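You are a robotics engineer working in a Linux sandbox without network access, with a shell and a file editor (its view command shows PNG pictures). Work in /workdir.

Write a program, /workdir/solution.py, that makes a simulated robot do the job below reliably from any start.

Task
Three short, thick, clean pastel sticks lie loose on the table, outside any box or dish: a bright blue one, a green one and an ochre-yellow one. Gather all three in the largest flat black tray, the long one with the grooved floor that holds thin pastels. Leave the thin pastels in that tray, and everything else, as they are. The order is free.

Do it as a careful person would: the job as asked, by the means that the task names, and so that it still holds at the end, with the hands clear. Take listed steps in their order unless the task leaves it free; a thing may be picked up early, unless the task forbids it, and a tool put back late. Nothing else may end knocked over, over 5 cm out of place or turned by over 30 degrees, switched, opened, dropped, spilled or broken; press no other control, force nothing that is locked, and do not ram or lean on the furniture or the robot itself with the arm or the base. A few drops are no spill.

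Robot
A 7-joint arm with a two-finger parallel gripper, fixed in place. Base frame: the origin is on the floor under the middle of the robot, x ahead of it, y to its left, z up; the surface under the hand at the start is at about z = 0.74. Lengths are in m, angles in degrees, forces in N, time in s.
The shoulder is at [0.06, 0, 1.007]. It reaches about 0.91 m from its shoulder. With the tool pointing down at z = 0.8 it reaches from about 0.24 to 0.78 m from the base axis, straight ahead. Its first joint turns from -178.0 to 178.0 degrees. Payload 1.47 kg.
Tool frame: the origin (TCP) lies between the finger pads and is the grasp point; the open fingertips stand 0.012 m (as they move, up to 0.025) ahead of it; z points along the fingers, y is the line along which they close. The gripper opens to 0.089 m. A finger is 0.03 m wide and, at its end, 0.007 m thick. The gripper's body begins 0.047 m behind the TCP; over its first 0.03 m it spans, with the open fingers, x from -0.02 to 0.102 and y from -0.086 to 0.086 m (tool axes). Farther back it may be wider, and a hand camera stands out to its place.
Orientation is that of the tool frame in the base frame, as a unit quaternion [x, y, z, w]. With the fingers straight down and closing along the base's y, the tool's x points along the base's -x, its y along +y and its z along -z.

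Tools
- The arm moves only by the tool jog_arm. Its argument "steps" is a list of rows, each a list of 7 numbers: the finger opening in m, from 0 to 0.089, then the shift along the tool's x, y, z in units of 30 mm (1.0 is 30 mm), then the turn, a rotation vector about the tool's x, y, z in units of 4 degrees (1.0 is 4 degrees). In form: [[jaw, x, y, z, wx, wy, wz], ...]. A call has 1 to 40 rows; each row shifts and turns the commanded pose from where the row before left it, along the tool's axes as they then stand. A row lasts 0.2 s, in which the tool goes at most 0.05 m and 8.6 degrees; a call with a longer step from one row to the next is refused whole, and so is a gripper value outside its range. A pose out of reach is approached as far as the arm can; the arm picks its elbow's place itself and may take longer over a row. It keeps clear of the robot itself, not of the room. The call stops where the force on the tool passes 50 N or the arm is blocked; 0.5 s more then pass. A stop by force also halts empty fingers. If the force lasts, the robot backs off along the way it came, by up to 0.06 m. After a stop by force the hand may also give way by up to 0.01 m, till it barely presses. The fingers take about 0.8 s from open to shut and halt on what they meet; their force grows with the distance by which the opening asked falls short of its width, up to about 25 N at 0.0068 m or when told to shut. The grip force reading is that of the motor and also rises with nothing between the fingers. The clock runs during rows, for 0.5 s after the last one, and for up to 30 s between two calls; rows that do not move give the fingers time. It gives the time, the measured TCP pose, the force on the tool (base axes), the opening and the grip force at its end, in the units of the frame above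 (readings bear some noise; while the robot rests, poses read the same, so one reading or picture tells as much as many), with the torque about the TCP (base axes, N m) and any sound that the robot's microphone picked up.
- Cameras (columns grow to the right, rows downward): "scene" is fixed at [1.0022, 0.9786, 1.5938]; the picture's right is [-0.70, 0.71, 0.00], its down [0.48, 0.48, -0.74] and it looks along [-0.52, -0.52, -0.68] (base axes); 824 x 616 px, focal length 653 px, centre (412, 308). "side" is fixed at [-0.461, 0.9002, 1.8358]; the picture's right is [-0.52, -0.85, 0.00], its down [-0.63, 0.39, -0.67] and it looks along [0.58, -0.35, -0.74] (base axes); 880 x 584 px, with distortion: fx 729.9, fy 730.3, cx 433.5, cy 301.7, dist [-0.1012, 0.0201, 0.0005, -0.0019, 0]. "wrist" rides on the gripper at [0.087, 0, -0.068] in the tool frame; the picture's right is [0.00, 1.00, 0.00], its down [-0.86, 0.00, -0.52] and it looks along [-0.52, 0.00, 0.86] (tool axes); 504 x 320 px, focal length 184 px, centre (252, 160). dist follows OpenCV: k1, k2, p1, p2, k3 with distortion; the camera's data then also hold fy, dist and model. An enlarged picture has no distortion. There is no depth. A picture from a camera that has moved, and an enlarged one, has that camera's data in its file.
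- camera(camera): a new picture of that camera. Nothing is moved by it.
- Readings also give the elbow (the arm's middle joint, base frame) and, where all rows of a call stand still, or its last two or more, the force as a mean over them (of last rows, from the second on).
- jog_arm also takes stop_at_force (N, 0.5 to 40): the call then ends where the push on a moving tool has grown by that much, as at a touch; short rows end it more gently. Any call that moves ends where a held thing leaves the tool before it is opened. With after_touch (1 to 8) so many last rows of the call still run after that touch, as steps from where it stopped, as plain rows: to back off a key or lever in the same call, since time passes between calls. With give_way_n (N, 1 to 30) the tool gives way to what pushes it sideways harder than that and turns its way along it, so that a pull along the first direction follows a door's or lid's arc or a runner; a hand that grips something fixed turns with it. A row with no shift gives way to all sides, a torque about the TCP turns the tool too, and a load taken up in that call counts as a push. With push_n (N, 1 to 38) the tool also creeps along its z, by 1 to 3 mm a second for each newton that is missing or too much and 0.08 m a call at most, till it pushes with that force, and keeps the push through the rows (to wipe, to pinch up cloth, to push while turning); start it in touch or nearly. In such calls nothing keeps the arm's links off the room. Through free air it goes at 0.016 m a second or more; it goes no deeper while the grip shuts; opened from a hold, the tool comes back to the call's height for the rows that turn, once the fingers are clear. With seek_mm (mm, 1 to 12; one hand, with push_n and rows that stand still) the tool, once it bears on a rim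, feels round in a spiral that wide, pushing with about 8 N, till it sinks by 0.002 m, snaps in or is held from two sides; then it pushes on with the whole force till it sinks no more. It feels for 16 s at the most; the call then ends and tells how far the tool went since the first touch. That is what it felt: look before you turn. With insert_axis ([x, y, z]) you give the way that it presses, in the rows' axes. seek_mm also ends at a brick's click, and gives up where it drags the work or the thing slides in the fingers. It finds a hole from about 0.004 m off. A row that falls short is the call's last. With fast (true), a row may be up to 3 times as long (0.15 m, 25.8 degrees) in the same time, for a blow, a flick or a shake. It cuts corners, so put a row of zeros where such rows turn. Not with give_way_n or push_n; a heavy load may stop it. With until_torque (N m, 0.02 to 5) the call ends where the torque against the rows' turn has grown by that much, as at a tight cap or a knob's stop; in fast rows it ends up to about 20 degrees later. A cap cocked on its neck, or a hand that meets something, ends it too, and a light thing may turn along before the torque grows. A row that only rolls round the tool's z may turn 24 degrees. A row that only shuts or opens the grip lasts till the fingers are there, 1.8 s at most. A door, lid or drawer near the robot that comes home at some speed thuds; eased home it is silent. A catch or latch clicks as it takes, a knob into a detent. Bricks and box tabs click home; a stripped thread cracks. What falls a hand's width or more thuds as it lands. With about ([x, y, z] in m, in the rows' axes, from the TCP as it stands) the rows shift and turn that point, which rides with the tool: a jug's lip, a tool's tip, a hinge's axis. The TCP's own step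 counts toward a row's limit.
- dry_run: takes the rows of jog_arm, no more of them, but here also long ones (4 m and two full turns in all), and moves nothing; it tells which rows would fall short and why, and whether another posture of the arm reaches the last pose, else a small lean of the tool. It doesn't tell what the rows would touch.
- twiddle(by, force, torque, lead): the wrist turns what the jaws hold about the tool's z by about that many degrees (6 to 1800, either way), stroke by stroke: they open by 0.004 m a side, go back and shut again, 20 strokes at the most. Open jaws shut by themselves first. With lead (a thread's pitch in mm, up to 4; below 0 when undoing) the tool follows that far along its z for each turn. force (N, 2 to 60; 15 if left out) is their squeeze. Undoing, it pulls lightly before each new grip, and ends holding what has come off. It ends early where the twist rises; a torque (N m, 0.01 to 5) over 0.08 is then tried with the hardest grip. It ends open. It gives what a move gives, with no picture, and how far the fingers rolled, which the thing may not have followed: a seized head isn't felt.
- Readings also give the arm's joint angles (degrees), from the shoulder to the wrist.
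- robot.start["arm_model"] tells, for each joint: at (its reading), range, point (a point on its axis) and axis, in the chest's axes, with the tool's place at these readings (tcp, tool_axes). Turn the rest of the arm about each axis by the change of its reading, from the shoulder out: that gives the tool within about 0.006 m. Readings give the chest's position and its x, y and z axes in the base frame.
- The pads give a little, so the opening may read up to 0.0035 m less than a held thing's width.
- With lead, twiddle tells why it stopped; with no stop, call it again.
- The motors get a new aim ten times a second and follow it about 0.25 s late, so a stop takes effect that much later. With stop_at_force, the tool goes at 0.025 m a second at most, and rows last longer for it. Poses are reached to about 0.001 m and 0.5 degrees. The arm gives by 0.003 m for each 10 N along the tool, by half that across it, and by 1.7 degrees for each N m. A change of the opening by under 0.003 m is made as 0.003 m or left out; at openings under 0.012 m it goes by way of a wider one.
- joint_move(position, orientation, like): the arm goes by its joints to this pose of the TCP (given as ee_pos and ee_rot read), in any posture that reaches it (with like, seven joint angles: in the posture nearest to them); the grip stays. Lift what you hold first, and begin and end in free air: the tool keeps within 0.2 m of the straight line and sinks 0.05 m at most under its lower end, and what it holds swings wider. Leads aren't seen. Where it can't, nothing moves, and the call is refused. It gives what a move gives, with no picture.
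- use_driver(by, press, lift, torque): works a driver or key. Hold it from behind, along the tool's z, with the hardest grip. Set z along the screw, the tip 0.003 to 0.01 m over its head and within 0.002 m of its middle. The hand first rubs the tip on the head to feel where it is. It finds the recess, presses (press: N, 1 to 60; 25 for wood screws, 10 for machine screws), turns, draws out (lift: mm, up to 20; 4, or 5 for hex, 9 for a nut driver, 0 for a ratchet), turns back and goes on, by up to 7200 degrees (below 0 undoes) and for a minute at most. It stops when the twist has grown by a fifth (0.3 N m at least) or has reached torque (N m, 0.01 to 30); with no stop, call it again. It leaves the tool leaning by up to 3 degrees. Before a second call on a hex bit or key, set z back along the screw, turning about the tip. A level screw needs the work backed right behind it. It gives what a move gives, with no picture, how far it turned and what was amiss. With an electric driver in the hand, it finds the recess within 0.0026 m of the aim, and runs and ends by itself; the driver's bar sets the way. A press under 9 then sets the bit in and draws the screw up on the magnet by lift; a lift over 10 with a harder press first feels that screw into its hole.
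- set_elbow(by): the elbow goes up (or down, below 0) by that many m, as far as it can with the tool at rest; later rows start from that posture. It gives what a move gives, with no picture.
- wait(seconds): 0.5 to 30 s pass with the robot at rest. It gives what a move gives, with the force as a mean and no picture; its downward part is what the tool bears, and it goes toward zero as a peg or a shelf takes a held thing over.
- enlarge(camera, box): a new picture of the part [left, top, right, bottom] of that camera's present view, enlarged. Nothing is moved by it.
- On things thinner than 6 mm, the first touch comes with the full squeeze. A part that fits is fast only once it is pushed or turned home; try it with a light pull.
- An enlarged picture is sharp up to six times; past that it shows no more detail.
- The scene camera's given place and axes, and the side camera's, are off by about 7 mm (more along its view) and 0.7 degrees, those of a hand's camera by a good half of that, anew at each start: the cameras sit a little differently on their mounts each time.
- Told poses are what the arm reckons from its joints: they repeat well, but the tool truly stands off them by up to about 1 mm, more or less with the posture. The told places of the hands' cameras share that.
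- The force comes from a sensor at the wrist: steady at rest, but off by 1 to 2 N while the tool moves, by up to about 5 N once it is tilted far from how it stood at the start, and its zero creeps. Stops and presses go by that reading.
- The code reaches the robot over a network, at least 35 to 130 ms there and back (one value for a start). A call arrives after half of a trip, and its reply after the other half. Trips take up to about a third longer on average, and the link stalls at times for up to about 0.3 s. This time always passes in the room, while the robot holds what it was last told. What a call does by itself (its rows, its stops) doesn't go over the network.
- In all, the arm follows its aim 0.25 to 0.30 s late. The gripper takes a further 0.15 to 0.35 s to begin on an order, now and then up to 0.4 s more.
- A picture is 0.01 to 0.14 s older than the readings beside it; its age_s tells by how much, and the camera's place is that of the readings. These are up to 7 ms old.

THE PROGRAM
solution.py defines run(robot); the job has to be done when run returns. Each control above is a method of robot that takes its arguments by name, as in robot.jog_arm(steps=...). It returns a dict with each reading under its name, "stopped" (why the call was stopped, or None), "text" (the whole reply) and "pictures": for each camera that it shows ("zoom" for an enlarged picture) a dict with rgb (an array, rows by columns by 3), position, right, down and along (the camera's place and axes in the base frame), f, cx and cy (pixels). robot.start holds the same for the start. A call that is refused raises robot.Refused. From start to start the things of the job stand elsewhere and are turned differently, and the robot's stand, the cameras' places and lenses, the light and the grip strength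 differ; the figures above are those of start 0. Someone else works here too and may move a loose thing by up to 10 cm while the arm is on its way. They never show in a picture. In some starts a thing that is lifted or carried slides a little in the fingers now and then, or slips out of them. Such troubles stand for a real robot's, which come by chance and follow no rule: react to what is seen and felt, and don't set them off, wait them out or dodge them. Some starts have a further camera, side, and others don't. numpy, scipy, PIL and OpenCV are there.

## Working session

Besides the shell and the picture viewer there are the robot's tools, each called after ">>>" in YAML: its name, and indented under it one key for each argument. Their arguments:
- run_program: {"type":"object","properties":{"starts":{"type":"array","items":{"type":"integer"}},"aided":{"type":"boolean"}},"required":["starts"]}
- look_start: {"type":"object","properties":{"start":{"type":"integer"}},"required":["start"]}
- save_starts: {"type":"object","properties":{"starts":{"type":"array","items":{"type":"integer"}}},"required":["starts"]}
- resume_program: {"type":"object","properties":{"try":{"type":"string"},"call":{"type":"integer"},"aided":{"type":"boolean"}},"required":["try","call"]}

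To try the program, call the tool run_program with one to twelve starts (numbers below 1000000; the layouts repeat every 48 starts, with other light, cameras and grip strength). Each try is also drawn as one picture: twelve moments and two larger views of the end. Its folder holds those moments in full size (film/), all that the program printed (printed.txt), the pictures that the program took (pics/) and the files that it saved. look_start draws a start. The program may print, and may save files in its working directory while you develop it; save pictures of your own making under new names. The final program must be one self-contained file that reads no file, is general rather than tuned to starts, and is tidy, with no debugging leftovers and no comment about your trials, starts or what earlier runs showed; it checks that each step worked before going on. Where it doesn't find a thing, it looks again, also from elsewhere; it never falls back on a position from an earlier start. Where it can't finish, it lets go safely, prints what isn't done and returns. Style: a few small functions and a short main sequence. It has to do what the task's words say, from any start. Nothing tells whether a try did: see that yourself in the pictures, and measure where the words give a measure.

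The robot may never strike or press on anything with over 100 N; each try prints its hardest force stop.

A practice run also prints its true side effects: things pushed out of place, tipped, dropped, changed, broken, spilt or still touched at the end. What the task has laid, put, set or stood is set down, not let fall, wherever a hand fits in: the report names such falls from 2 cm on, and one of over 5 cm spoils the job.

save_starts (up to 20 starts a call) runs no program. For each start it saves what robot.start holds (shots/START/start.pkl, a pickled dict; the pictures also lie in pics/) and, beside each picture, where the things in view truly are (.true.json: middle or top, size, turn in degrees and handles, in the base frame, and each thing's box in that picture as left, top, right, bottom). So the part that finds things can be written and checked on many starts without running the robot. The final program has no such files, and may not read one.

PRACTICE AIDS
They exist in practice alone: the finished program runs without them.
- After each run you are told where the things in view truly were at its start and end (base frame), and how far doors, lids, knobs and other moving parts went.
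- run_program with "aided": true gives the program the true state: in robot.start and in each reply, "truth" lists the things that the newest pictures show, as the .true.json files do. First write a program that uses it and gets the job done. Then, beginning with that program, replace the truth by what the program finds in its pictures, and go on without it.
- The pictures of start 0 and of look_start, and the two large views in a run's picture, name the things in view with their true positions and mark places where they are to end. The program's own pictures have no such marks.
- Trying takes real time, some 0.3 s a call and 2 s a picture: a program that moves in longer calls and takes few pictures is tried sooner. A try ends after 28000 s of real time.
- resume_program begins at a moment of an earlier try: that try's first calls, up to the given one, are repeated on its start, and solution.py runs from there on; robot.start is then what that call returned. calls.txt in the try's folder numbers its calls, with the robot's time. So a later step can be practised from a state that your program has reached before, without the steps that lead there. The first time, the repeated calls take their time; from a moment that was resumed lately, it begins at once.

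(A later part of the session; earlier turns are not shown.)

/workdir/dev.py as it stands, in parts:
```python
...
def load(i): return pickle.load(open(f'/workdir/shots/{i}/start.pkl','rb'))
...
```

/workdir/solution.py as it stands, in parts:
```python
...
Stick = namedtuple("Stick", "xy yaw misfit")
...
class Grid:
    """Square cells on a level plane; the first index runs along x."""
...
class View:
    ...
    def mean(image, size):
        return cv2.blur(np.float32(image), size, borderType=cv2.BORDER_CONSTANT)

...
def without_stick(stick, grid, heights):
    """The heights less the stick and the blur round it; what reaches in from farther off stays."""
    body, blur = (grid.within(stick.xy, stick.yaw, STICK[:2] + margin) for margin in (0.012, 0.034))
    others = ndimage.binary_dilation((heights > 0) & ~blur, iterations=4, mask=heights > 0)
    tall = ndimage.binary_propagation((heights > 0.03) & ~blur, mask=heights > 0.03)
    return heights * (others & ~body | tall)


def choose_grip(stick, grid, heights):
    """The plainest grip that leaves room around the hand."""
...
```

```bash
cd /workdir && cat solution.py | sed -n 380,760p; ls; ls runs
```

```text
    tips = box_points(hand_boxes(opening)[0], 1)
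    tips = np.vstack([tips, tips * [1, -1, 1]])
    poses[:, 2] = TABLE + 0.0025 - (turn.as_matrix()[:, 2] @ tips.T).min(1)
    awkward = (np.abs(tilt - 15) / 20 + (lean / 5.5) ** 2 + (skew / 12) ** 2 + np.abs(shift) / 0.008
               + np.abs(wrap(poses[:, 3] - azimuth(poses))) / 100)
    usable = in_reach(poses)
    return poses[usable], awkward[usable]


def without_stick(stick, grid, heights):
    """The heights less the stick and the blur round it; what reaches in from farther off stays."""
    body, blur = (grid.within(stick.xy, stick.yaw, STICK[:2] + margin) for margin in (0.012, 0.034))
    others = ndimage.binary_dilation((heights > 0) & ~blur, iterations=4, mask=heights > 0)
    tall = ndimage.binary_propagation((heights > 0.03) & ~blur, mask=heights > 0.03)
    return heights * (others & ~body | tall)


def choose_grip(stick, grid, heights):
    """The plainest grip that leaves room around the hand."""
    obstacles = Obstacles(grid, without_stick(stick, grid, heights))
    across = [(0, (0,), (0, -0.008, 0.008), 0.036, 0), (0, (0,), (0, -0.008, 0.008), 0.026, 1),
              (0, (-10, 10, -20, 20), (0, -0.008, 0.008), 0.038, 0), (0, (-30, 30), (0, -0.008, 0.008), 0.042, 0)]
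    by_the_ends = [(90, (0, -10, 10), (0,), 0.052, 2)]
    options = []
    for base, skews, shifts, opening, extra in across + by_the_ends:
        poses, awkward = grip_poses(stick, base, skews, shifts, opening)
        if len(poses):
            gaps = obstacles.around_hand(poses, opening)
            cost = np.where(gaps > 0.003, awkward + extra + (0.012 - gaps).clip(0) / 0.0012, np.inf)
            options.append((cost.min(), (poses[cost.argmin()], opening, STICK[[1, 0, 2]] if base else STICK), gaps[cost.argmin()]))
    cost, grip, gap = min(options, key=lambda option: option[0], default=(np.inf, None, 0))
    if cost == np.inf:
        raise Setback("there is no room or reach for a grip")
    log("  grip", *grip[:2], "cost %.1f gap %.4f" % (cost, gap))  # DEBUG
    return grip


def choose_release(tray, view, held):
    """The pose that lays the held stick on bare grooves, and the place where the stick then lies."""
    grid = Grid(tray_lookout(tray), 0.3, 0.002)
    obstacles = Obstacles(grid, tray_heights(tray, view, grid))
    inside = grid.within(tray.xy, tray.yaw, TRAY_SIZE - 2 * TRAY_RIM)
    room = np.minimum(ndimage.distance_transform_edt(inside) * grid.cell, obstacles.gaps[0])
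    spots = grid.xy[(room > 0.008) & (radius(grid.xy) < 0.75)]
    outline = np.unique(box_points(np.c_[-held.size, held.size] / 2, 0.004)[:, :2], axis=0)
    tilt = min(held.tilt, 35)
    resting = np.c_[spots, np.full(len(spots), TRAY_TOP + unit(held.tilt - tilt) @ held.size[[2, 0]] / 2)]
    options = []
    for heading in tray.yaw + np.arange(0, 360, 15):
        poses = np.c_[resting, np.tile([heading, 0, tilt], (len(spots), 1))]
        poses[:, :3] -= rotation(poses).apply(held.centre)
        gaps = room[grid.index(spots[:, None] + outline @ unit(np.array([heading, heading + 90])))].min(1)
        keep = np.flatnonzero((gaps > 0.002) & in_reach(poses))
        if len(keep):
            gaps = np.minimum(gaps[keep], obstacles.around_hand(poses[keep], held.size[1] + 0.01))
            along_grooves = np.abs(unit(heading - tray.yaw)) @ held.size[:2] / STICK[0]
            cost = ((0.006 - gaps).clip(0) / 0.0005 + radius(spots[keep]) / 0.02 + 3 * along_grooves
                    + np.abs(wrap(heading - azimuth(poses[keep]))) / 100)
            cost[gaps < 0.002] = np.inf
            options.append((cost.min(), poses[keep[cost.argmin()]], spots[keep[cost.argmin()]], gaps[cost.argmin()]))
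    cost, release, spot, gap = min(options, key=lambda option: option[0], default=(np.inf, None, None, 0))
    if cost == np.inf:
        raise Setback("there is no free place in the tray")
    log("  release", release, "cost %.1f gap %.4f" % (cost, gap))  # DEBUG
    return release, spot


# ---------------------------------------------------------------- the arm

class Arm:
    def __init__(self, robot):
        self.robot, self.state = robot, robot.start
        self.jaw, self.mount, self.bumps = OPEN, np.zeros(6), 0

    @property
    def pose(self):
        position = np.array(self.state["ee_pos"])
        angles = (Rotation.from_quat(self.state["ee_rot"]) * FINGERS_DOWN).as_euler("ZXY", degrees=True) * [1, 1, -1]
        untwisted = azimuth(position) - self.state["joint angles"][6]
        return np.r_[position, untwisted + wrap(angles[0] - untwisted), angles[1:]]

    @property
    def holding(self):
        return self.jaw == 0 and self.state["opening"] > 0.006

    def rows(self, goal, step):
        """Rows that lead to the goal on an arc round the shoulder."""
        pose = self.pose
        start = np.r_[radius(pose), azimuth(pose), pose[2:]]
        bearing = start[1] + wrap(azimuth(goal) - start[1])
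        end = np.r_[radius(goal), bearing, goal[2], bearing + wrap(goal[3] - bearing), goal[4:]]
        change = end - start
        way = np.linalg.norm([change[0], np.radians(change[1]) * max(start[0], end[0]), change[2]])
        path = np.linspace(start, end, int(max(way / step, np.abs(change[3:]).sum() / 8)) + 2)
        path[:, :2] = polar(path[:, 0], path[:, 1])
        turns = rotation(path)
        shifts = turns[:-1].inv().apply(np.diff(path[:, :3], axis=0)) / 0.03
        twists = (turns[:-1].inv() * turns[1:]).as_rotvec(degrees=True) / 4
        return np.c_[np.full(len(shifts), self.jaw), shifts, twists].tolist()

    def move(self, goal, step=0.04, **options):
        """Go to a pose; tells whether a touch ended the move."""
        rows, held = self.rows(goal, step), self.holding
        for first in range(0, len(rows), 40):
            self.state = self.robot.jog_arm(steps=rows[first:first + 40], **options)
            if self.state["stopped"]: log("  stopped:", self.state["stopped"][:200 if "as much as" not in self.state["stopped"] else 17], self.pose, self.state["wrist_force"], self.state["opening"])  # DEBUG
            if held and not self.holding:
                print("SLIP", self.pose, self.state["clock"]); log(self.state["text"])  # DEBUG
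                raise Setback("it slipped out of the fingers")
            if self.state["stopped"]:
                if options:
                    return True
                self.bumps += 1
                raise Setback("the arm was " + self.state["stopped"])
        if np.linalg.norm(self.pose[:3] - goal[:3]) > 0.004: log("  short", goal, self.pose, self.state["joint angles"])  # DEBUG
        return False

    def lower(self, goal, step=0.002):
        """Go down gently until the goal, a touch near it, or a touch that comes twice; tells whether it got there."""
        for attempt in range(4):
            before = self.pose[2]
            touched = self.move(goal, step, stop_at_force=3)
            if not touched or self.pose[2] < goal[2] + 0.007 or (attempt and self.pose[2] > before - 0.002):
                break
        return np.linalg.norm(self.pose[:3] - goal[:3]) < 0.004

    def set_jaw(self, opening):
        self.jaw = min(opening, OPEN)
        self.state = self.robot.jog_arm(steps=[[self.jaw, 0, 0, 0, 0, 0, 0]] * 2)

    def rise(self):
        if self.pose[2] < TRAVEL_Z - 0.01:
            self.move(at_height(self.pose, TRAVEL_Z), 0.025)

    def get_ready(self):
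        """Untwist the wrist and bring the elbow up over the shoulder."""
        pose = self.pose
        self.move(np.r_[pose[:2], max(pose[2], TRAVEL_Z + 0.04), azimuth(pose), 0, 0])
        if abs(self.state["joint angles"][2]) > 30:
            with contextlib.suppress(self.robot.Refused):
                self.state = self.robot.set_elbow(by=0.2)
                self.state = self.robot.joint_move(position=self.state["ee_pos"], orientation=self.state["ee_rot"],
                                                   like=[float(azimuth(pose)), -10, 0, 125, 0, 65, 0])

    def look(self):
        return View(self.robot.camera(camera="wrist")["pictures"]["wrist"], self.mount, self.state["opening"])

    def look_down(self, xy, turn=0, tilt=LENS_DOWN):
        """A wrist picture from over a place, or from as near as the arm gets."""
        self.rise()
        if not self.holding:
            self.jaw = OPEN
        pose = np.r_[polar(np.clip(radius(xy), 0.42, 0.85), azimuth(xy)), LENS_Z, azimuth(xy) + turn, 0, tilt]
        pose[:3] -= rotation(pose).apply(LENS)
        pose[2] = max(pose[2], TRAVEL_Z)
        self.move(pose)
        return self.look()

    def survey(self, xy):
        """Five pictures round a place and the way to it; the last is from right over it."""
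        reach, bearing = min(radius(xy), 0.85), azimuth(xy)
        offsets = ((-0.025, -0.05), (-0.025, 0.05), (-0.085, 0.035), (-0.085, -0.035), (0, 0))
        return [self.look_down(polar(reach + out, bearing) + side * unit(bearing + 90)) for out, side in offsets]

    def calibrate(self, xy):
        """Find how the wrist camera sits, from pictures of a place with much detail."""
        views = self.survey(xy) + [self.look_down(xy, turn, tilt) for turn, tilt in ((45, 20), (-40, LENS_DOWN), (0, 0))]
        self.mount = camera_mount(views)
        log("mount", (self.mount[:3] * 1000).round(1), np.degrees(self.mount[3:]).round(2))  # DEBUG

    def room_views(self):
        names = [name for name in self.robot.start["pictures"] if name != "wrist"]
        return [View(self.robot.camera(camera=name)["pictures"][name]) for name in names]


# ---------------------------------------------------------------- the job

def search(arm, bearings, reaches):
    """Pictures from the fixed cameras, then in turn from the wrist and from them with the arm elsewhere."""
    yield from arm.room_views()
    for bearing in bearings:
        for reach in reaches:
            yield arm.look_down(polar(reach, bearing))
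        yield from arm.room_views()


def find_tray(arm):
    room, guesses = Grid(SHOULDER, 1.05, 0.0025), []
    for view in search(arm, azimuth(arm.pose) + np.array([0, 25, -25]), [0.55]):
        guesses.append(tray_in(*view.from_above(room, TRAY_TOP), room, range(0, 180, 3)))
        log("  rough", guesses[-1])  # DEBUG
        if guesses[-1].score > 0.16:
            break
    tray = max(guesses, key=lambda guess: guess.score)
    if tray.score < 0.12:
        raise Setback("the tray was not found")
    return tray


def see_tray(arm, tray):
    """The tray's present place, and a picture from over its nearer half."""
    view, grid = arm.look_down(tray_lookout(tray), tilt=20), Grid(tray.xy, 0.34, 0.001)
    tray = tray_in(*view.from_above(grid, TRAY_TOP), grid, tray.yaw + np.arange(-6, 7))
    log("  tray", tray)  # DEBUG
    if tray.score < 0.08:
        raise Setback("the tray is not where it was")
    return tray, view


def table_stretch(arm, tray):
    """Bearings that lead from the tray across the side of the table where the cameras see sticks."""
    edge, room = azimuth(tray_lookout(tray)), Grid(SHOULDER, 1.0, 0.002)
    for view in search(arm, [edge], [0.55]):
        votes = sum((1 - stick.misfit) * np.sign(wrap(azimuth(stick.xy) - edge))
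                    for colour in COLOURS for stick in sticks_in(view, room, colour)[:1])
        log("  votes", votes)  # DEBUG
        if abs(votes) > 0.3:
            return edge + np.sign(votes) * np.array([10, 30, 50, 70])
    raise Setback("no loose stick is in sight")


def locate(arm, colour, near):
    """The stick as several pictures from round about it agree, and those pictures."""
    for _ in range(3):
        views, grid = arm.survey(near), Grid(near, 0.16, 0.001)
        seen = [stick for view in views for stick in sticks_in(view, grid, colour)[:1]]
        log("  seen", *[np.r_[1000 * (stick.xy - near), stick.yaw % 180, 10 * stick.misfit].round().astype(int) for stick in seen])  # DEBUG
        if not seen:
            break
        same = [stick for stick in seen if np.linalg.norm(stick.xy - seen[-1].xy) < 0.006]
        xy = np.median([stick.xy for stick in same], axis=0)
        if len(same) > 2 and np.linalg.norm(xy - near) < 0.04:
            yaw = same[0].yaw + np.median([wrap(stick.yaw - same[0].yaw, 180) for stick in same])
            return Stick(xy, yaw, 0), views
        near = xy


def find_stick(arm, colour, tray, stretch):
    room = Grid(SHOULDER, 1.0, 0.002)
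    table = ((np.abs(wrap(azimuth(room.xy) - stretch.mean())) < 45) & (radius(room.xy) > 0.28)
             & ~room.within(tray.xy, tray.yaw, TRAY_SIZE))
    for view in search(arm, stretch, [0.52, 0.78]):
        for guess in sticks_in(view, room, colour)[:2]:
            log("  guess", guess)  # DEBUG
            found = table[room.index(guess.xy)] and locate(arm, colour, guess.xy)
            if found:
                return found
    raise Setback("it was not found on the table")


def check_unmoved(view, colour, stick):
    grid = Grid(stick.xy, 0.03, 0.001)
    coloured, _, shown, _ = coloured_cells(view, grid, colour, TABLE)
    body = grid.within(stick.xy, stick.yaw, STICK[:2]) & shown
    log("  cover %.2f %d" % (coloured[body].mean(), body.sum()))  # DEBUG
    if coloured[body].sum() < 0.55 * body.sum():
        print("MOVED", stick.xy)  # DEBUG
        raise Setback("it has moved")


def pick_up(arm, colour, stick, views):
    """Grip the stick; tells how it lies in the hand."""
    grid = Grid(stick.xy, 0.34, 0.002)
    heights = heights_in(views, grid)
    DEBUG.append((colour, stick, views[-1].from_above(grid, TABLE)[0], grid.corner, heights))  # DEBUG
    log("  stick", stick)  # DEBUG
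    pose, arm.jaw, size = choose_grip(stick, grid, heights)
    arm.move(at_height(pose, TRAVEL_Z))
    for height, step in ((0.035, 0.025), (0, 0.003)):
        check_unmoved(arm.look(), colour, stick)
        if not arm.lower(at_height(pose, pose[2] + height), step):
            raise Setback("the fingers did not get down beside it")
    opening = arm.jaw
    arm.set_jaw(0)
    log("  held", arm.state["opening"], arm.state["gripper_force"], arm.state["wrist_force"])  # DEBUG
    if abs(arm.state["opening"] - size[1]) > 0.004:
        arm.set_jaw(opening)
        raise Setback("the fingers did not close on it squarely")
    centre = rotation(arm.pose).inv().apply([*stick.xy, TABLE + STICK[2] / 2] - arm.pose[:3])
    return Held(centre * [1, 0, 1], size, arm.pose[5])


def lay_down(arm, pose):
    arm.rise()
    arm.move(at_height(pose, TRAVEL_Z))
    arm.move(at_height(pose, pose[2] + 0.035), 0.025)
    arm.lower(at_height(pose, pose[2] - 0.004))
    log("  down %.4f" % (arm.pose - pose)[2], arm.state["opening"], arm.state["wrist_force"])  # DEBUG
    arm.set_jaw(arm.state["opening"] + 0.01)
    arm.move(at_height(arm.pose, arm.pose[2] + 0.025), 0.008)


def fetch(arm, colour, tray, stretch):
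    """Bring a stick to the tray and tell where it was laid. If that fails, it goes back where it was."""
    held = pick_up(arm, colour, *find_stick(arm, colour, tray, stretch))
    origin = arm.pose
    try:
        release, spot = choose_release(*see_tray(arm, tray), held)
        lay_down(arm, release)
        return spot
    finally:
        if arm.holding:
            lay_down(arm, origin)


def gathered(tray, view, spots):
    """The colours of the sticks that lie in the tray, about where they were laid."""
    def lies_there(colour, spot):
        found = sticks_in(view, Grid(spot, 0.06, 0.001), colour, TRAY_TOP)
        log("  in tray", colour, [(1000 * (stick.xy - spot)).round() for stick in found], [round(float(stick.misfit), 2) for stick in found])  # DEBUG
        return any(np.linalg.norm(stick.xy - spot) < 0.025 for stick in found)

    return [colour for colour, spot in spots.items() if lies_there(colour, spot)]


DEBUG, LOG = [], []  # DEBUG
np.set_printoptions(suppress=True, precision=3, linewidth=200, legacy="1.25")  # DEBUG
def log(*words): print(*words, file=open("log.txt", "a"))  # DEBUG


def run(robot):
    arm, spots, done = Arm(robot), {}, []
    try:
        arm.get_ready()
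        tray = find_tray(arm)
        arm.calibrate(tray_lookout(tray))
        tray, _ = see_tray(arm, tray)
        stretch = table_stretch(arm, tray)
        for colour in list(COLOURS) * ROUNDS:
            if colour not in done and arm.bumps < 2:
                log(colour, arm.state["clock"])  # DEBUG
                try:
                    spots[colour] = fetch(arm, colour, tray, stretch)
                except Setback as setback:
                    print(f"The {colour} stick: {setback}.")
                    log(f"The {colour} stick: {setback}.")  # DEBUG
                tray, view = see_tray(arm, tray)
                done = gathered(tray, view, spots)
    except (Setback, robot.Refused) as setback:
        print(f"Giving up: {setback}.")
    import pickle; pickle.dump([(a, tuple(b), c, d, e) for a, b, c, d, e in DEBUG], open("debug.pkl", "wb"))  # DEBUG
    left = [colour for colour in COLOURS if colour not in done]
    print("Not in the tray: " + ", ".join(left) if left else "All three sticks are in the tray.")
dbg.py
dev.py
feas.py
mont.py
per.py
pics
rd.py
runs
shots
sol_log.py
solution.py
start0
summ.py
t1.py
t10.py
t11.py
t12.py
t13.py
t14.py
t15.py
t16.py
t17.py
t18.py
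t19.py
t2.py
t20.py
t21.py
t3.py
t4.py
t5.py
t6.py
t7.py
t8.py
t9.py
v1.py
v2.py
v3.py
view
003_start0
004_start20
004_start27
004_start35
004_start5
005_start0
005_start27
006_start1
006_start2
006_start3
006_start5
006_start6
006_start8
007_start1
007_start10
007_start11
007_start12
007_start13
007_start14
007_start15
007_start6
007_start7
007_start9
008_start1030
008_start113
008_start14
008_start20
008_start25
008_start28
008_start35
008_start64
```

```bash
cd /workdir && cat t21.py; cat dev.py | head -60; cat rd.py; cat runs/008_start35/log.txt | head -60; cat feas.py
```

```text
import pickle,numpy as np,cv2,sys
import solution as S
row=[]
for r in sys.argv[1:]:
    for name,obj,rgb,corner,H in [d for d in pickle.load(open(r+'/debug.pkl','rb')) if d[0]!='tray'][:1]:
        st=S.Stick(*obj); g=S.Grid(st.xy,0.34,0.002); H2=S.without_stick(st,g,H)
        c=slice(170-120,170+70)
        h=H2[c,c]; col=cv2.applyColorMap((np.clip(h/0.12,0,1)*255).astype('u1'),cv2.COLORMAP_TURBO)
        im=np.where(h[...,None]>0,0.7*col+0.3*rgb[c,c,::-1],rgb[c,c,::-1]).astype('u1')
        row.append(cv2.resize(im,None,fx=2.6,fy=2.6,interpolation=cv2.INTER_NEAREST))
cv2.imwrite('view/a.png',np.hstack(row))
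import pickle,json,glob,numpy as np,cv2
def load(i): return pickle.load(open(f'/workdir/shots/{i}/start.pkl','rb'))
def truth(i):
    th={}
    for f in glob.glob(f'/workdir/shots/{i}/pics/*.true.json'):
        for t in json.load(open(f))['things']:
            th[(t['name'],tuple(t.get('centre',t.get('top'))))]=t
    return list(th.values())
def project(pic,P):
    d=np.asarray(P,float)-pic['position']
    z=d@pic['along']; x=d@pic['right']/z; y=d@pic['down']/z
    if 'dist' in pic:
        k1,k2,p1,p2,k3=pic['dist']; r=x*x+y*y
        g=1+k1*r+k2*r*r+k3*r**3
        x,y=x*g+2*p1*x*y+p2*(r+2*x*x),y*g+p1*(r+2*y*y)+2*p2*x*y
    return np.stack([pic['cx']+pic['f']*x,pic['cy']+pic.get('fy',pic['f'])*y],-1),z
def ortho(pic,x0,x1,y0,y1,z,res):
    X,Y=np.meshgrid(np.arange(x0,x1,res),np.arange(y1,y0,-res))
    uv,d=project(pic,np.stack([X,Y,X*0+z],-1)); uv[d<0.02]=-10
    return cv2.remap(pic['rgb'],uv[...,0].astype('f4')-.5,uv[...,1].astype('f4')-.5,cv2.INTER_CUBIC)
def loadpic(p):
    d=json.load(open(p[:-4]+'.json')); d={k:(np.array(v) if isinstance(v,list) else v) for k,v in d.items()}
    d['rgb']=cv2.imread(p)[:,:,::-1].copy(); return d
"""offline access to the pictures of runs"""
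import glob,re,json,numpy as np,cv2,dev
import solution as S
CANON={'eraser':(0.35,0.685),'tray':(0.746,0.381),'mug':(0.432,0.695),'bowl':(0.375,0.555),'sharp':(0.335,0.315)}
def mount(run):
    m=re.search(r'mount \[(.*?)\] \[(.*?)\]',''.join(open(f).read() for f in glob.glob(run+'/*.txt')))
    return np.r_[np.array(m[1].split(),float)/1000,np.radians(np.array(m[2].split(),float))]
def frame(run):
    n=int(run.split('start')[1])%48
    t=[t for t in dev.truth(n) if t['name']=='slotted pastel tray'][0]
    c=np.array(t.get('top',t.get('centre')))[:2]
    a=np.radians(round((np.degrees(np.arctan2(c[1],c[0]))-27)/45)*45)
    R=np.array([[np.cos(a),-np.sin(a)],[np.sin(a),np.cos(a)]])
    return lambda p: c+R@(np.array(p)-CANON['tray']), np.degrees(a)
def wrists(run):
    m=mount(run)
    return [(f,S.View(dev.loadpic(f),m,0.089)) for f in sorted(glob.glob(run+'/pics/*_wrist.png'))]
  rough Tray(xy=array([0.74 , 0.363]), yaw=0, score=0.250496506690979)
mount [-1.5  0.2 -3. ] [-0.03  0.08 -0.39]
  tray Tray(xy=array([0.744, 0.379]), yaw=-1, score=0.14240680634975433)
  votes 1.6935585737228394
blue 28.4
  guess Stick(xy=array([0.508, 0.688]), yaw=155.28813220082307, misfit=0.4192147)
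  seen [  2  -3 153   5] [  4  -4 154   5] [  4  -4 156   5] [  4  -3 152   5] [  4  -4 153   5]
  stick Stick(xy=array([0.512, 0.684]), yaw=153.33064446817949, misfit=0)
The blue stick: there is no room or reach for a grip.
  tray Tray(xy=array([0.744, 0.379]), yaw=-1, score=0.15626579523086548)
green 52.7
  guess Stick(xy=array([0.012, 0.662]), yaw=135.9395540675081, misfit=0.44837302)
  seen [  9  -6 133   6] [  9  -6 132   4] [  9  -6 130   4] [  8  -5 131   5] [  9  -7 131   4]
  stick Stick(xy=array([0.021, 0.657]), yaw=131.23031398999274, misfit=0)
  grip [  0.02    0.658   0.769 131.23    0.     15.   ] 0.036 cost 0.4 gap 0.0284
  cover 0.94 533
  cover 0.96 533
  held 0.014 28.2 [0.1, 0.2, 0.3]
  tray Tray(xy=array([0.744, 0.379]), yaw=-1, score=0.14605702459812164)
  release [ 0.556  0.371  0.781 89.     0.    15.018] cost 32.6 gap 0.0060
  stopped: stopped in row 18 [ 0.556  0.371  0.785 88.854 -0.011 15.114] [0.6, 0.0, 0.5] 0.014
  stopped: stopped in row 3: [ 0.556  0.371  0.785 89.357  0.085 15.114] [0.7, -0.3, 0.5] 0.014
  down 0.0038 0.014 [0.7, -0.3, 0.5]
  tray Tray(xy=array([0.745, 0.381]), yaw=0, score=0.1543949693441391)
  in tray green [array([-1., -0.])] [0.28]
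ochre 116.7
  guess Stick(xy=array([0.03 , 0.595]), yaw=-178.7797951171676, misfit=0.44926497)
  seen [  9  -5 174   6] [ 10  -5 177   5] [ 10  -5 177   4] [  9  -5 175   4] [  9  -5 176   5]
  stick Stick(xy=array([0.04, 0.59]), yaw=176.414991407094, misfit=0)
  grip [  0.038   0.59    0.769 176.415   0.     15.   ] 0.036 cost 0.8 gap 0.1063
  cover 0.97 533
  cover 0.99 533
  held 0.014 27.7 [-0.3, 0.0, 1.0]
  tray Tray(xy=array([0.744, 0.379]), yaw=-1, score=0.14784076809883118)
  release [ 0.596  0.368  0.781 89.     0.    15.168] cost 34.1 gap 0.0060
  stopped: stopped in row 18 [ 0.597  0.367  0.785 89.197  0.105 14.953] [0.3, 0.4, 0.4] 0.014
  stopped: stopped in row 3: [ 0.597  0.367  0.785 89.197  0.105 14.953] [0.3, 0.4, 0.1] 0.014
  down 0.0048 0.014 [0.3, 0.4, 0.1]
  tray Tray(xy=array([0.745, 0.382]), yaw=0, score=0.14773428440093994)
  in tray green [array([-2.,  0.])] [0.27]
  in tray ochre [array([-1., -1.])] [0.87]
blue 180.2
  guess Stick(xy=array([0.508, 0.688]), yaw=155.62815795108204, misfit=0.418875)
  seen [  3  -3 153   5] [  4  -4 154   5] [  4  -4 154   5] [  4  -3 153   5] [  3  -4 154   5]
  stick Stick(xy=array([0.512, 0.685]), yaw=153.57596066539003, misfit=0)
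The blue stick: there is no room or reach for a grip.
  tray Tray(xy=array([0.744, 0.38 ]), yaw=-1, score=0.1496909111738205)
  in tray green [array([-2., -0.])] [0.25]
  in tray ochre [array([-1., -1.])] [0.8]
blue 205.3
  guess Stick(xy=array([0.508, 0.688]), yaw=155.67277970132173, misfit=0.42507192)
  seen [  3  -3 153   5] [  4  -4 154   5] [  4  -4 155   5] [  4  -3 153   5] [  3  -4 154   6]
  stick Stick(xy=array([0.511, 0.685]), yaw=154.05285001080827, misfit=0)
The blue stick: there is no room or reach for a grip.
  tray Tray(xy=array([0.744, 0.38 ]), yaw=-1, score=0.14878906309604645)
  in tray green [array([-2., -0.])] [0.27]
  in tray ochre [array([-1., -1.])] [0.84]
blue 228.5
  guess Stick(xy=array([0.508, 0.688]), yaw=155.62815795108204, misfit=0.42128363)
  seen [  3  -3 154   4] [  3  -4 153   6] [  4  -3 155   5] [  4  -4 153   5] [  4  -4 153   5]
from dev import *
from scipy.spatial.transform import Rotation as Rot
import itertools,sys
def box(x0,x1,y0,y1,z0,z1,s=0.006):
    g=np.stack(np.meshgrid(*[np.linspace(a,b,max(2,int(np.ceil((b-a)/s))+1)) for a,b in((x0,x1),(y0,y1),(z0,z1))],indexing='ij'),-1)
    m=np.ones(g.shape[:3],bool); m[1:-1,1:-1,1:-1]=False
    return g[m]
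def hand(g):
    w=g/2; t=0.0245 if g<0.04 else 0.022
    half=np.vstack([box(-.016,.016,w,w+.007,t-.042,t),box(-.008,.008,w+.007,w+.014,t-.045,t-.008),box(-.008,.008,w,w+.019,t-.056,t-.04),box(-.008,.008,w,w+.04,t-.09,t-.056)])
    return np.vstack([half,half*[1,-1,1],box(-.027,.027,-.052,.052,-.1,-.05,.012),box(-.037,.037,-.052,.052,-.16,-.1,.015),box(-.04,.04,-.04,.04,-.27,-.16,.02),box(.07,.105,-.014,.014,-.1,-.065,.012)])
def cyl(P,c,r,h):
    dr=np.hypot(P[...,0]-c[0],P[...,1]-c[1])-r; dz=P[...,2]-h
    return np.hypot(np.maximum(dr,0),np.maximum(dz,0))+np.minimum(np.maximum(dr,dz),0)
S=np.array([0.06,0,1.007])
for i in (4,20,25,28,35):
    T=truth(i); tr=[t for t in T if 'slotted' in t['name']][0]
    ang=np.radians(tr['yaw']+90.6); ang=round(ang/(np.pi/4))*np.pi/4
    Q=np.array([[np.cos(ang),-np.sin(ang)],[np.sin(ang),np.cos(ang)]])
    w=lambda p:Q@(np.array(p)-[0.746,0.381])+tr['top'][:2]
    mug,bowl=w([.432,.695]),w([.375,.555])
    st=min([t for t in T if 'half' in t['name']],key=lambda t:np.linalg.norm(t['centre'][:2]-mug))
    c=np.array(st['centre']); yaw=st['yaw']; az=np.degrees(np.arctan2(c[1],c[0]-.06))
    res=[]
    for kind,base,g,ds in(('side',0,0.03,range(-40,41,10)),('end',90,0.05,range(-20,21,10))):
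      for d,flip,tilt,lean,sh in itertools.product(ds,(0,180),range(0,61,5),range(-20,21,10),(-.01,0,.01)):
        h=yaw+base+d+flip
        if abs((h-az+180)%360-180)>120: continue
        if kind=='end' and sh: continue
        gg=g+(0.03*abs(np.sin(np.radians(d))) if kind=='side' else 0)
        H=hand(gg)
        R=(Rot.from_euler('z',h,degrees=True)*Rot.from_euler('x',lean,degrees=True)*Rot.from_euler('y',-tilt,degrees=True)*Rot.from_euler('x',np.pi)).as_matrix()
        P=H@R.T
        pinch=R@[-0.016*min(1,tilt/30),0,0.0245]
        u=np.array([np.cos(np.radians(yaw)),np.sin(np.radians(yaw))])
        p=np.array([*(c[:2]+sh*u-pinch[:2]),0.7415-P[:,2].min()])
        v=p-0.2468*R[:,2]-S; a=v@R[:,2]; pe=np.sqrt(v@v-a*a); reach=np.hypot(a,pe-0.076)
        if reach>0.647: continue
        P=P+p
        cl=min(cyl(P,mug,0.038,0.836).min(),cyl(P,bowl,0.075,0.801).min())
        res.append((round(cl*1000,1),kind,d,int((h-az+180)%360-180),tilt,lean,sh,round(reach,3)))
    res.sort(reverse=True)
    print(i,c,yaw,round(az))
    for name,f in (('any',lambda r:True),('nolean',lambda r:r[5]==0),('nolean d<=20',lambda r:r[5]==0 and abs(r[2])<=20),('lean10 d<=20',lambda r:abs(r[5])<=10 and abs(r[2])<=20),('nolean d0',lambda r:r[5]==0 and r[2]==0)):
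        print('   ',name,[tuple(map(lambda x:x if isinstance(x,str) else float(x),r)) for r in res if f(r)][:2])
```

```bash
cd /workdir && python t21.py runs/008_start35 && python feas.py; ls runs/008_start35 runs/008_start35/pics | head -40
```

```text
4 [0.569 0.72  0.747] 104.0 55
    any [(-4.3, 'side', -10.0, 39.0, 60.0, -20.0, -0.01, 0.64), (-8.5, 'side', -10.0, 39.0, 55.0, -20.0, -0.01, 0.642)]
    nolean [(-18.7, 'side', -30.0, 19.0, 60.0, 0.0, -0.01, 0.64), (-18.8, 'side', -30.0, 19.0, 55.0, 0.0, -0.01, 0.644)]
    nolean d<=20 [(-36.4, 'end', 20.0, -20.0, 60.0, 0.0, 0.0, 0.647)]
    lean10 d<=20 [(-14.0, 'side', -20.0, 29.0, 60.0, -10.0, -0.01, 0.64), (-16.8, 'side', -20.0, 29.0, 55.0, -10.0, -0.01, 0.643)]
    nolean d0 []
20 [ 0.661 -0.502  0.747] 170.0 -40
    any [(22.3, 'side', 20.0, 49.0, 60.0, 20.0, 0.01, 0.636), (20.3, 'side', 20.0, 49.0, 55.0, 20.0, 0.01, 0.644)]
    nolean [(13.1, 'side', 30.0, 59.0, 60.0, 0.0, 0.01, 0.628), (13.1, 'side', 30.0, 59.0, 55.0, 0.0, 0.01, 0.628)]
    nolean d<=20 [(8.6, 'side', 20.0, 49.0, 60.0, 0.0, 0.0, 0.603), (8.6, 'side', 10.0, 39.0, 35.0, 0.0, 0.01, 0.605)]
    lean10 d<=20 [(16.0, 'side', 20.0, 49.0, 55.0, 10.0, 0.01, 0.621), (14.4, 'side', 0.0, 29.0, 35.0, 10.0, 0.01, 0.612)]
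    nolean d0 [(6.4, 'side', 0.0, 29.0, 35.0, 0.0, 0.01, 0.592), (4.9, 'side', 0.0, 29.0, 40.0, 0.0, 0.0, 0.588)]
25 [0.568 0.64  0.747] -121.0 52
    any [(35.2, 'side', 30.0, 37.0, 60.0, 20.0, -0.01, 0.644), (35.2, 'side', 10.0, 17.0, 40.0, 20.0, -0.01, 0.642)]
    nolean [(23.4, 'side', 30.0, 37.0, 40.0, 0.0, -0.01, 0.642), (21.7, 'side', 40.0, 47.0, 50.0, 0.0, -0.01, 0.646)]
    nolean d<=20 [(19.1, 'side', 20.0, 27.0, 30.0, 0.0, 0.0, 0.645), (18.8, 'side', 20.0, 27.0, 35.0, 0.0, -0.01, 0.641)]
    lean10 d<=20 [(30.1, 'side', 20.0, 27.0, 40.0, 10.0, -0.01, 0.645), (25.2, 'side', 20.0, 27.0, 45.0, 10.0, -0.01, 0.633)]
    nolean d0 [(13.1, 'side', 0.0, 7.0, 30.0, 0.0, 0.01, 0.623), (12.1, 'side', 0.0, 7.0, 25.0, 0.0, 0.01, 0.638)]
28 [0.501 0.633 0.747] -127.0 55
    any [(28.2, 'side', 10.0, 7.0, 25.0, 20.0, 0.01, 0.608), (27.1, 'side', 20.0, 17.0, 35.0, 20.0, -0.01, 0.614)]
    nolean [(14.0, 'side', 40.0, 37.0, 20.0, 0.0, -0.01, 0.645), (13.8, 'side', 40.0, 37.0, 25.0, 0.0, -0.01, 0.632)]
    nolean d<=20 [(8.3, 'side', 20.0, 17.0, 30.0, 0.0, -0.01, 0.602), (6.7, 'side', 20.0, 17.0, 25.0, 0.0, 0.0, 0.606)]
    lean10 d<=20 [(19.0, 'side', 20.0, 17.0, 25.0, 10.0, 0.0, 0.62), (18.5, 'side', 20.0, 17.0, 20.0, 10.0, 0.01, 0.627)]
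    nolean d0 [(6.2, 'side', 0.0, -2.0, 30.0, 0.0, 0.01, 0.577), (4.6, 'side', 0.0, -2.0, 35.0, 0.0, 0.0, 0.572)]
35 [0.511 0.685 0.747] 153.0 57
    any [(14.3, 'side', -30.0, 66.0, 55.0, -20.0, -0.01, 0.644), (13.7, 'side', -40.0, 56.0, 60.0, -10.0, -0.01, 0.64)]
    nolean [(-0.8, 'end', 20.0, 26.0, 55.0, 0.0, 0.0, 0.596), (-4.9, 'end', 20.0, 26.0, 50.0, 0.0, 0.0, 0.603)]
    nolean d<=20 [(-0.8, 'end', 20.0, 26.0, 55.0, 0.0, 0.0, 0.596), (-4.9, 'end', 20.0, 26.0, 50.0, 0.0, 0.0, 0.603)]
    lean10 d<=20 [(5.4, 'end', 20.0, 26.0, 60.0, 10.0, 0.0, 0.599), (4.5, 'end', 20.0, 26.0, 55.0, 10.0, 0.0, 0.606)]
    nolean d0 [(-22.6, 'end', 0.0, 6.0, 60.0, 0.0, 0.0, 0.584), (-25.7, 'end', 0.0, 6.0, 55.0, 0.0, 0.0, 0.586)]
runs/008_start35:
calls.txt
debug.pkl
film
film.png
log.txt
pics
printed.txt
solution.py

runs/008_start35/pics:
000_scene.json
000_scene.png
000_side.json
000_side.png
000_wrist.json
000_wrist.png
002_scene.json
002_scene.png
003_side.json
003_side.png
006_wrist.json
006_wrist.png
008_wrist.json
008_wrist.png
010_wrist.json
010_wrist.png
012_wrist.json
012_wrist.png
015_wrist.json
015_wrist.png
017_wrist.json
017_wrist.png
020_wrist.json
020_wrist.png
022_wrist.json
022_wrist.png
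025_wrist.json
025_wrist.png
026_scene.json
```

View /workdir/view/a.png

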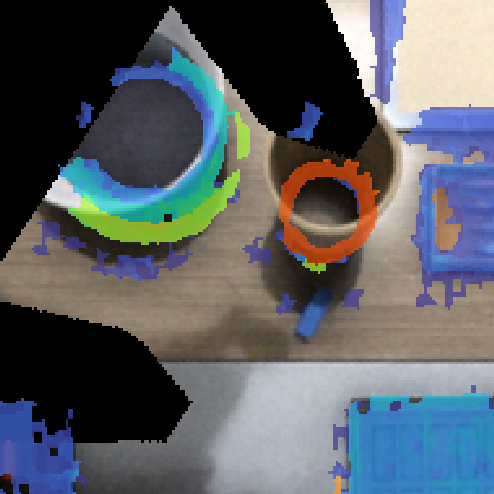

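```bash
cd /workdir && cat > t22.py <<'EOF'
import pickle,numpy as np,cv2,sys
import solution as S
from scipy import ndimage
S.log=print
for name,obj,rgb,corner,H in [d for d in pickle.load(open('runs/008_start35/debug.pkl','rb')) if d[0]=='blue']:
    st=S.Stick(*obj); g=S.Grid(st.xy,0.34,0.002); H2=S.without_stick(st,g,H)
    near=np.linalg.norm(g.xy-st.xy,axis=2)<0.06
    lab,n=ndimage.label(H2>0,np.ones((3,3)))
    for l in np.unique(lab[near]):
        if l: print('  blob',(lab==l).sum(),H2[lab==l].max().round(4),np.median(H2[lab==l]).round(4),(g.xy[lab==l].mean(0)-st.xy).round(3))
    for thr in (0,0.012):
        try: print(thr,S.choose_grip(st,g,H*(H>thr)))
        except S.Setback as e: print(thr,e)
EOF
python t22.py
```

```text
  blob 726 0.1013 0.0979 [-0.077  0.011]
  blob 59 0.0068 0.0068 [-0.047 -0.043]
  blob 43 0.0068 0.0067 [-0.012  0.03 ]
  blob 37 0.0101 0.0068 [-0.007 -0.022]
0 there is no room or reach for a grip
0.012 there is no room or reach for a grip
  blob 668 0.0969 0.0938 [-0.078  0.01 ]
  blob 34 0.0098 0.0066 [-0.008 -0.021]
0 there is no room or reach for a grip
0.012 there is no room or reach for a grip
  blob 690 0.0973 0.0946 [-0.079  0.011]
  blob 36 0.0068 0.0068 [-0.009 -0.022]
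0 there is no room or reach for a grip
0.012 there is no room or reach for a grip
  blob 752 0.1013 0.0972 [-0.076  0.006]
  blob 31 0.01 0.0067 [-0.012  0.03 ]
  blob 14 0.0068 0.0068 [-0.013 -0.023]
0 there is no room or reach for a grip
0.012 there is no room or reach for a grip
```

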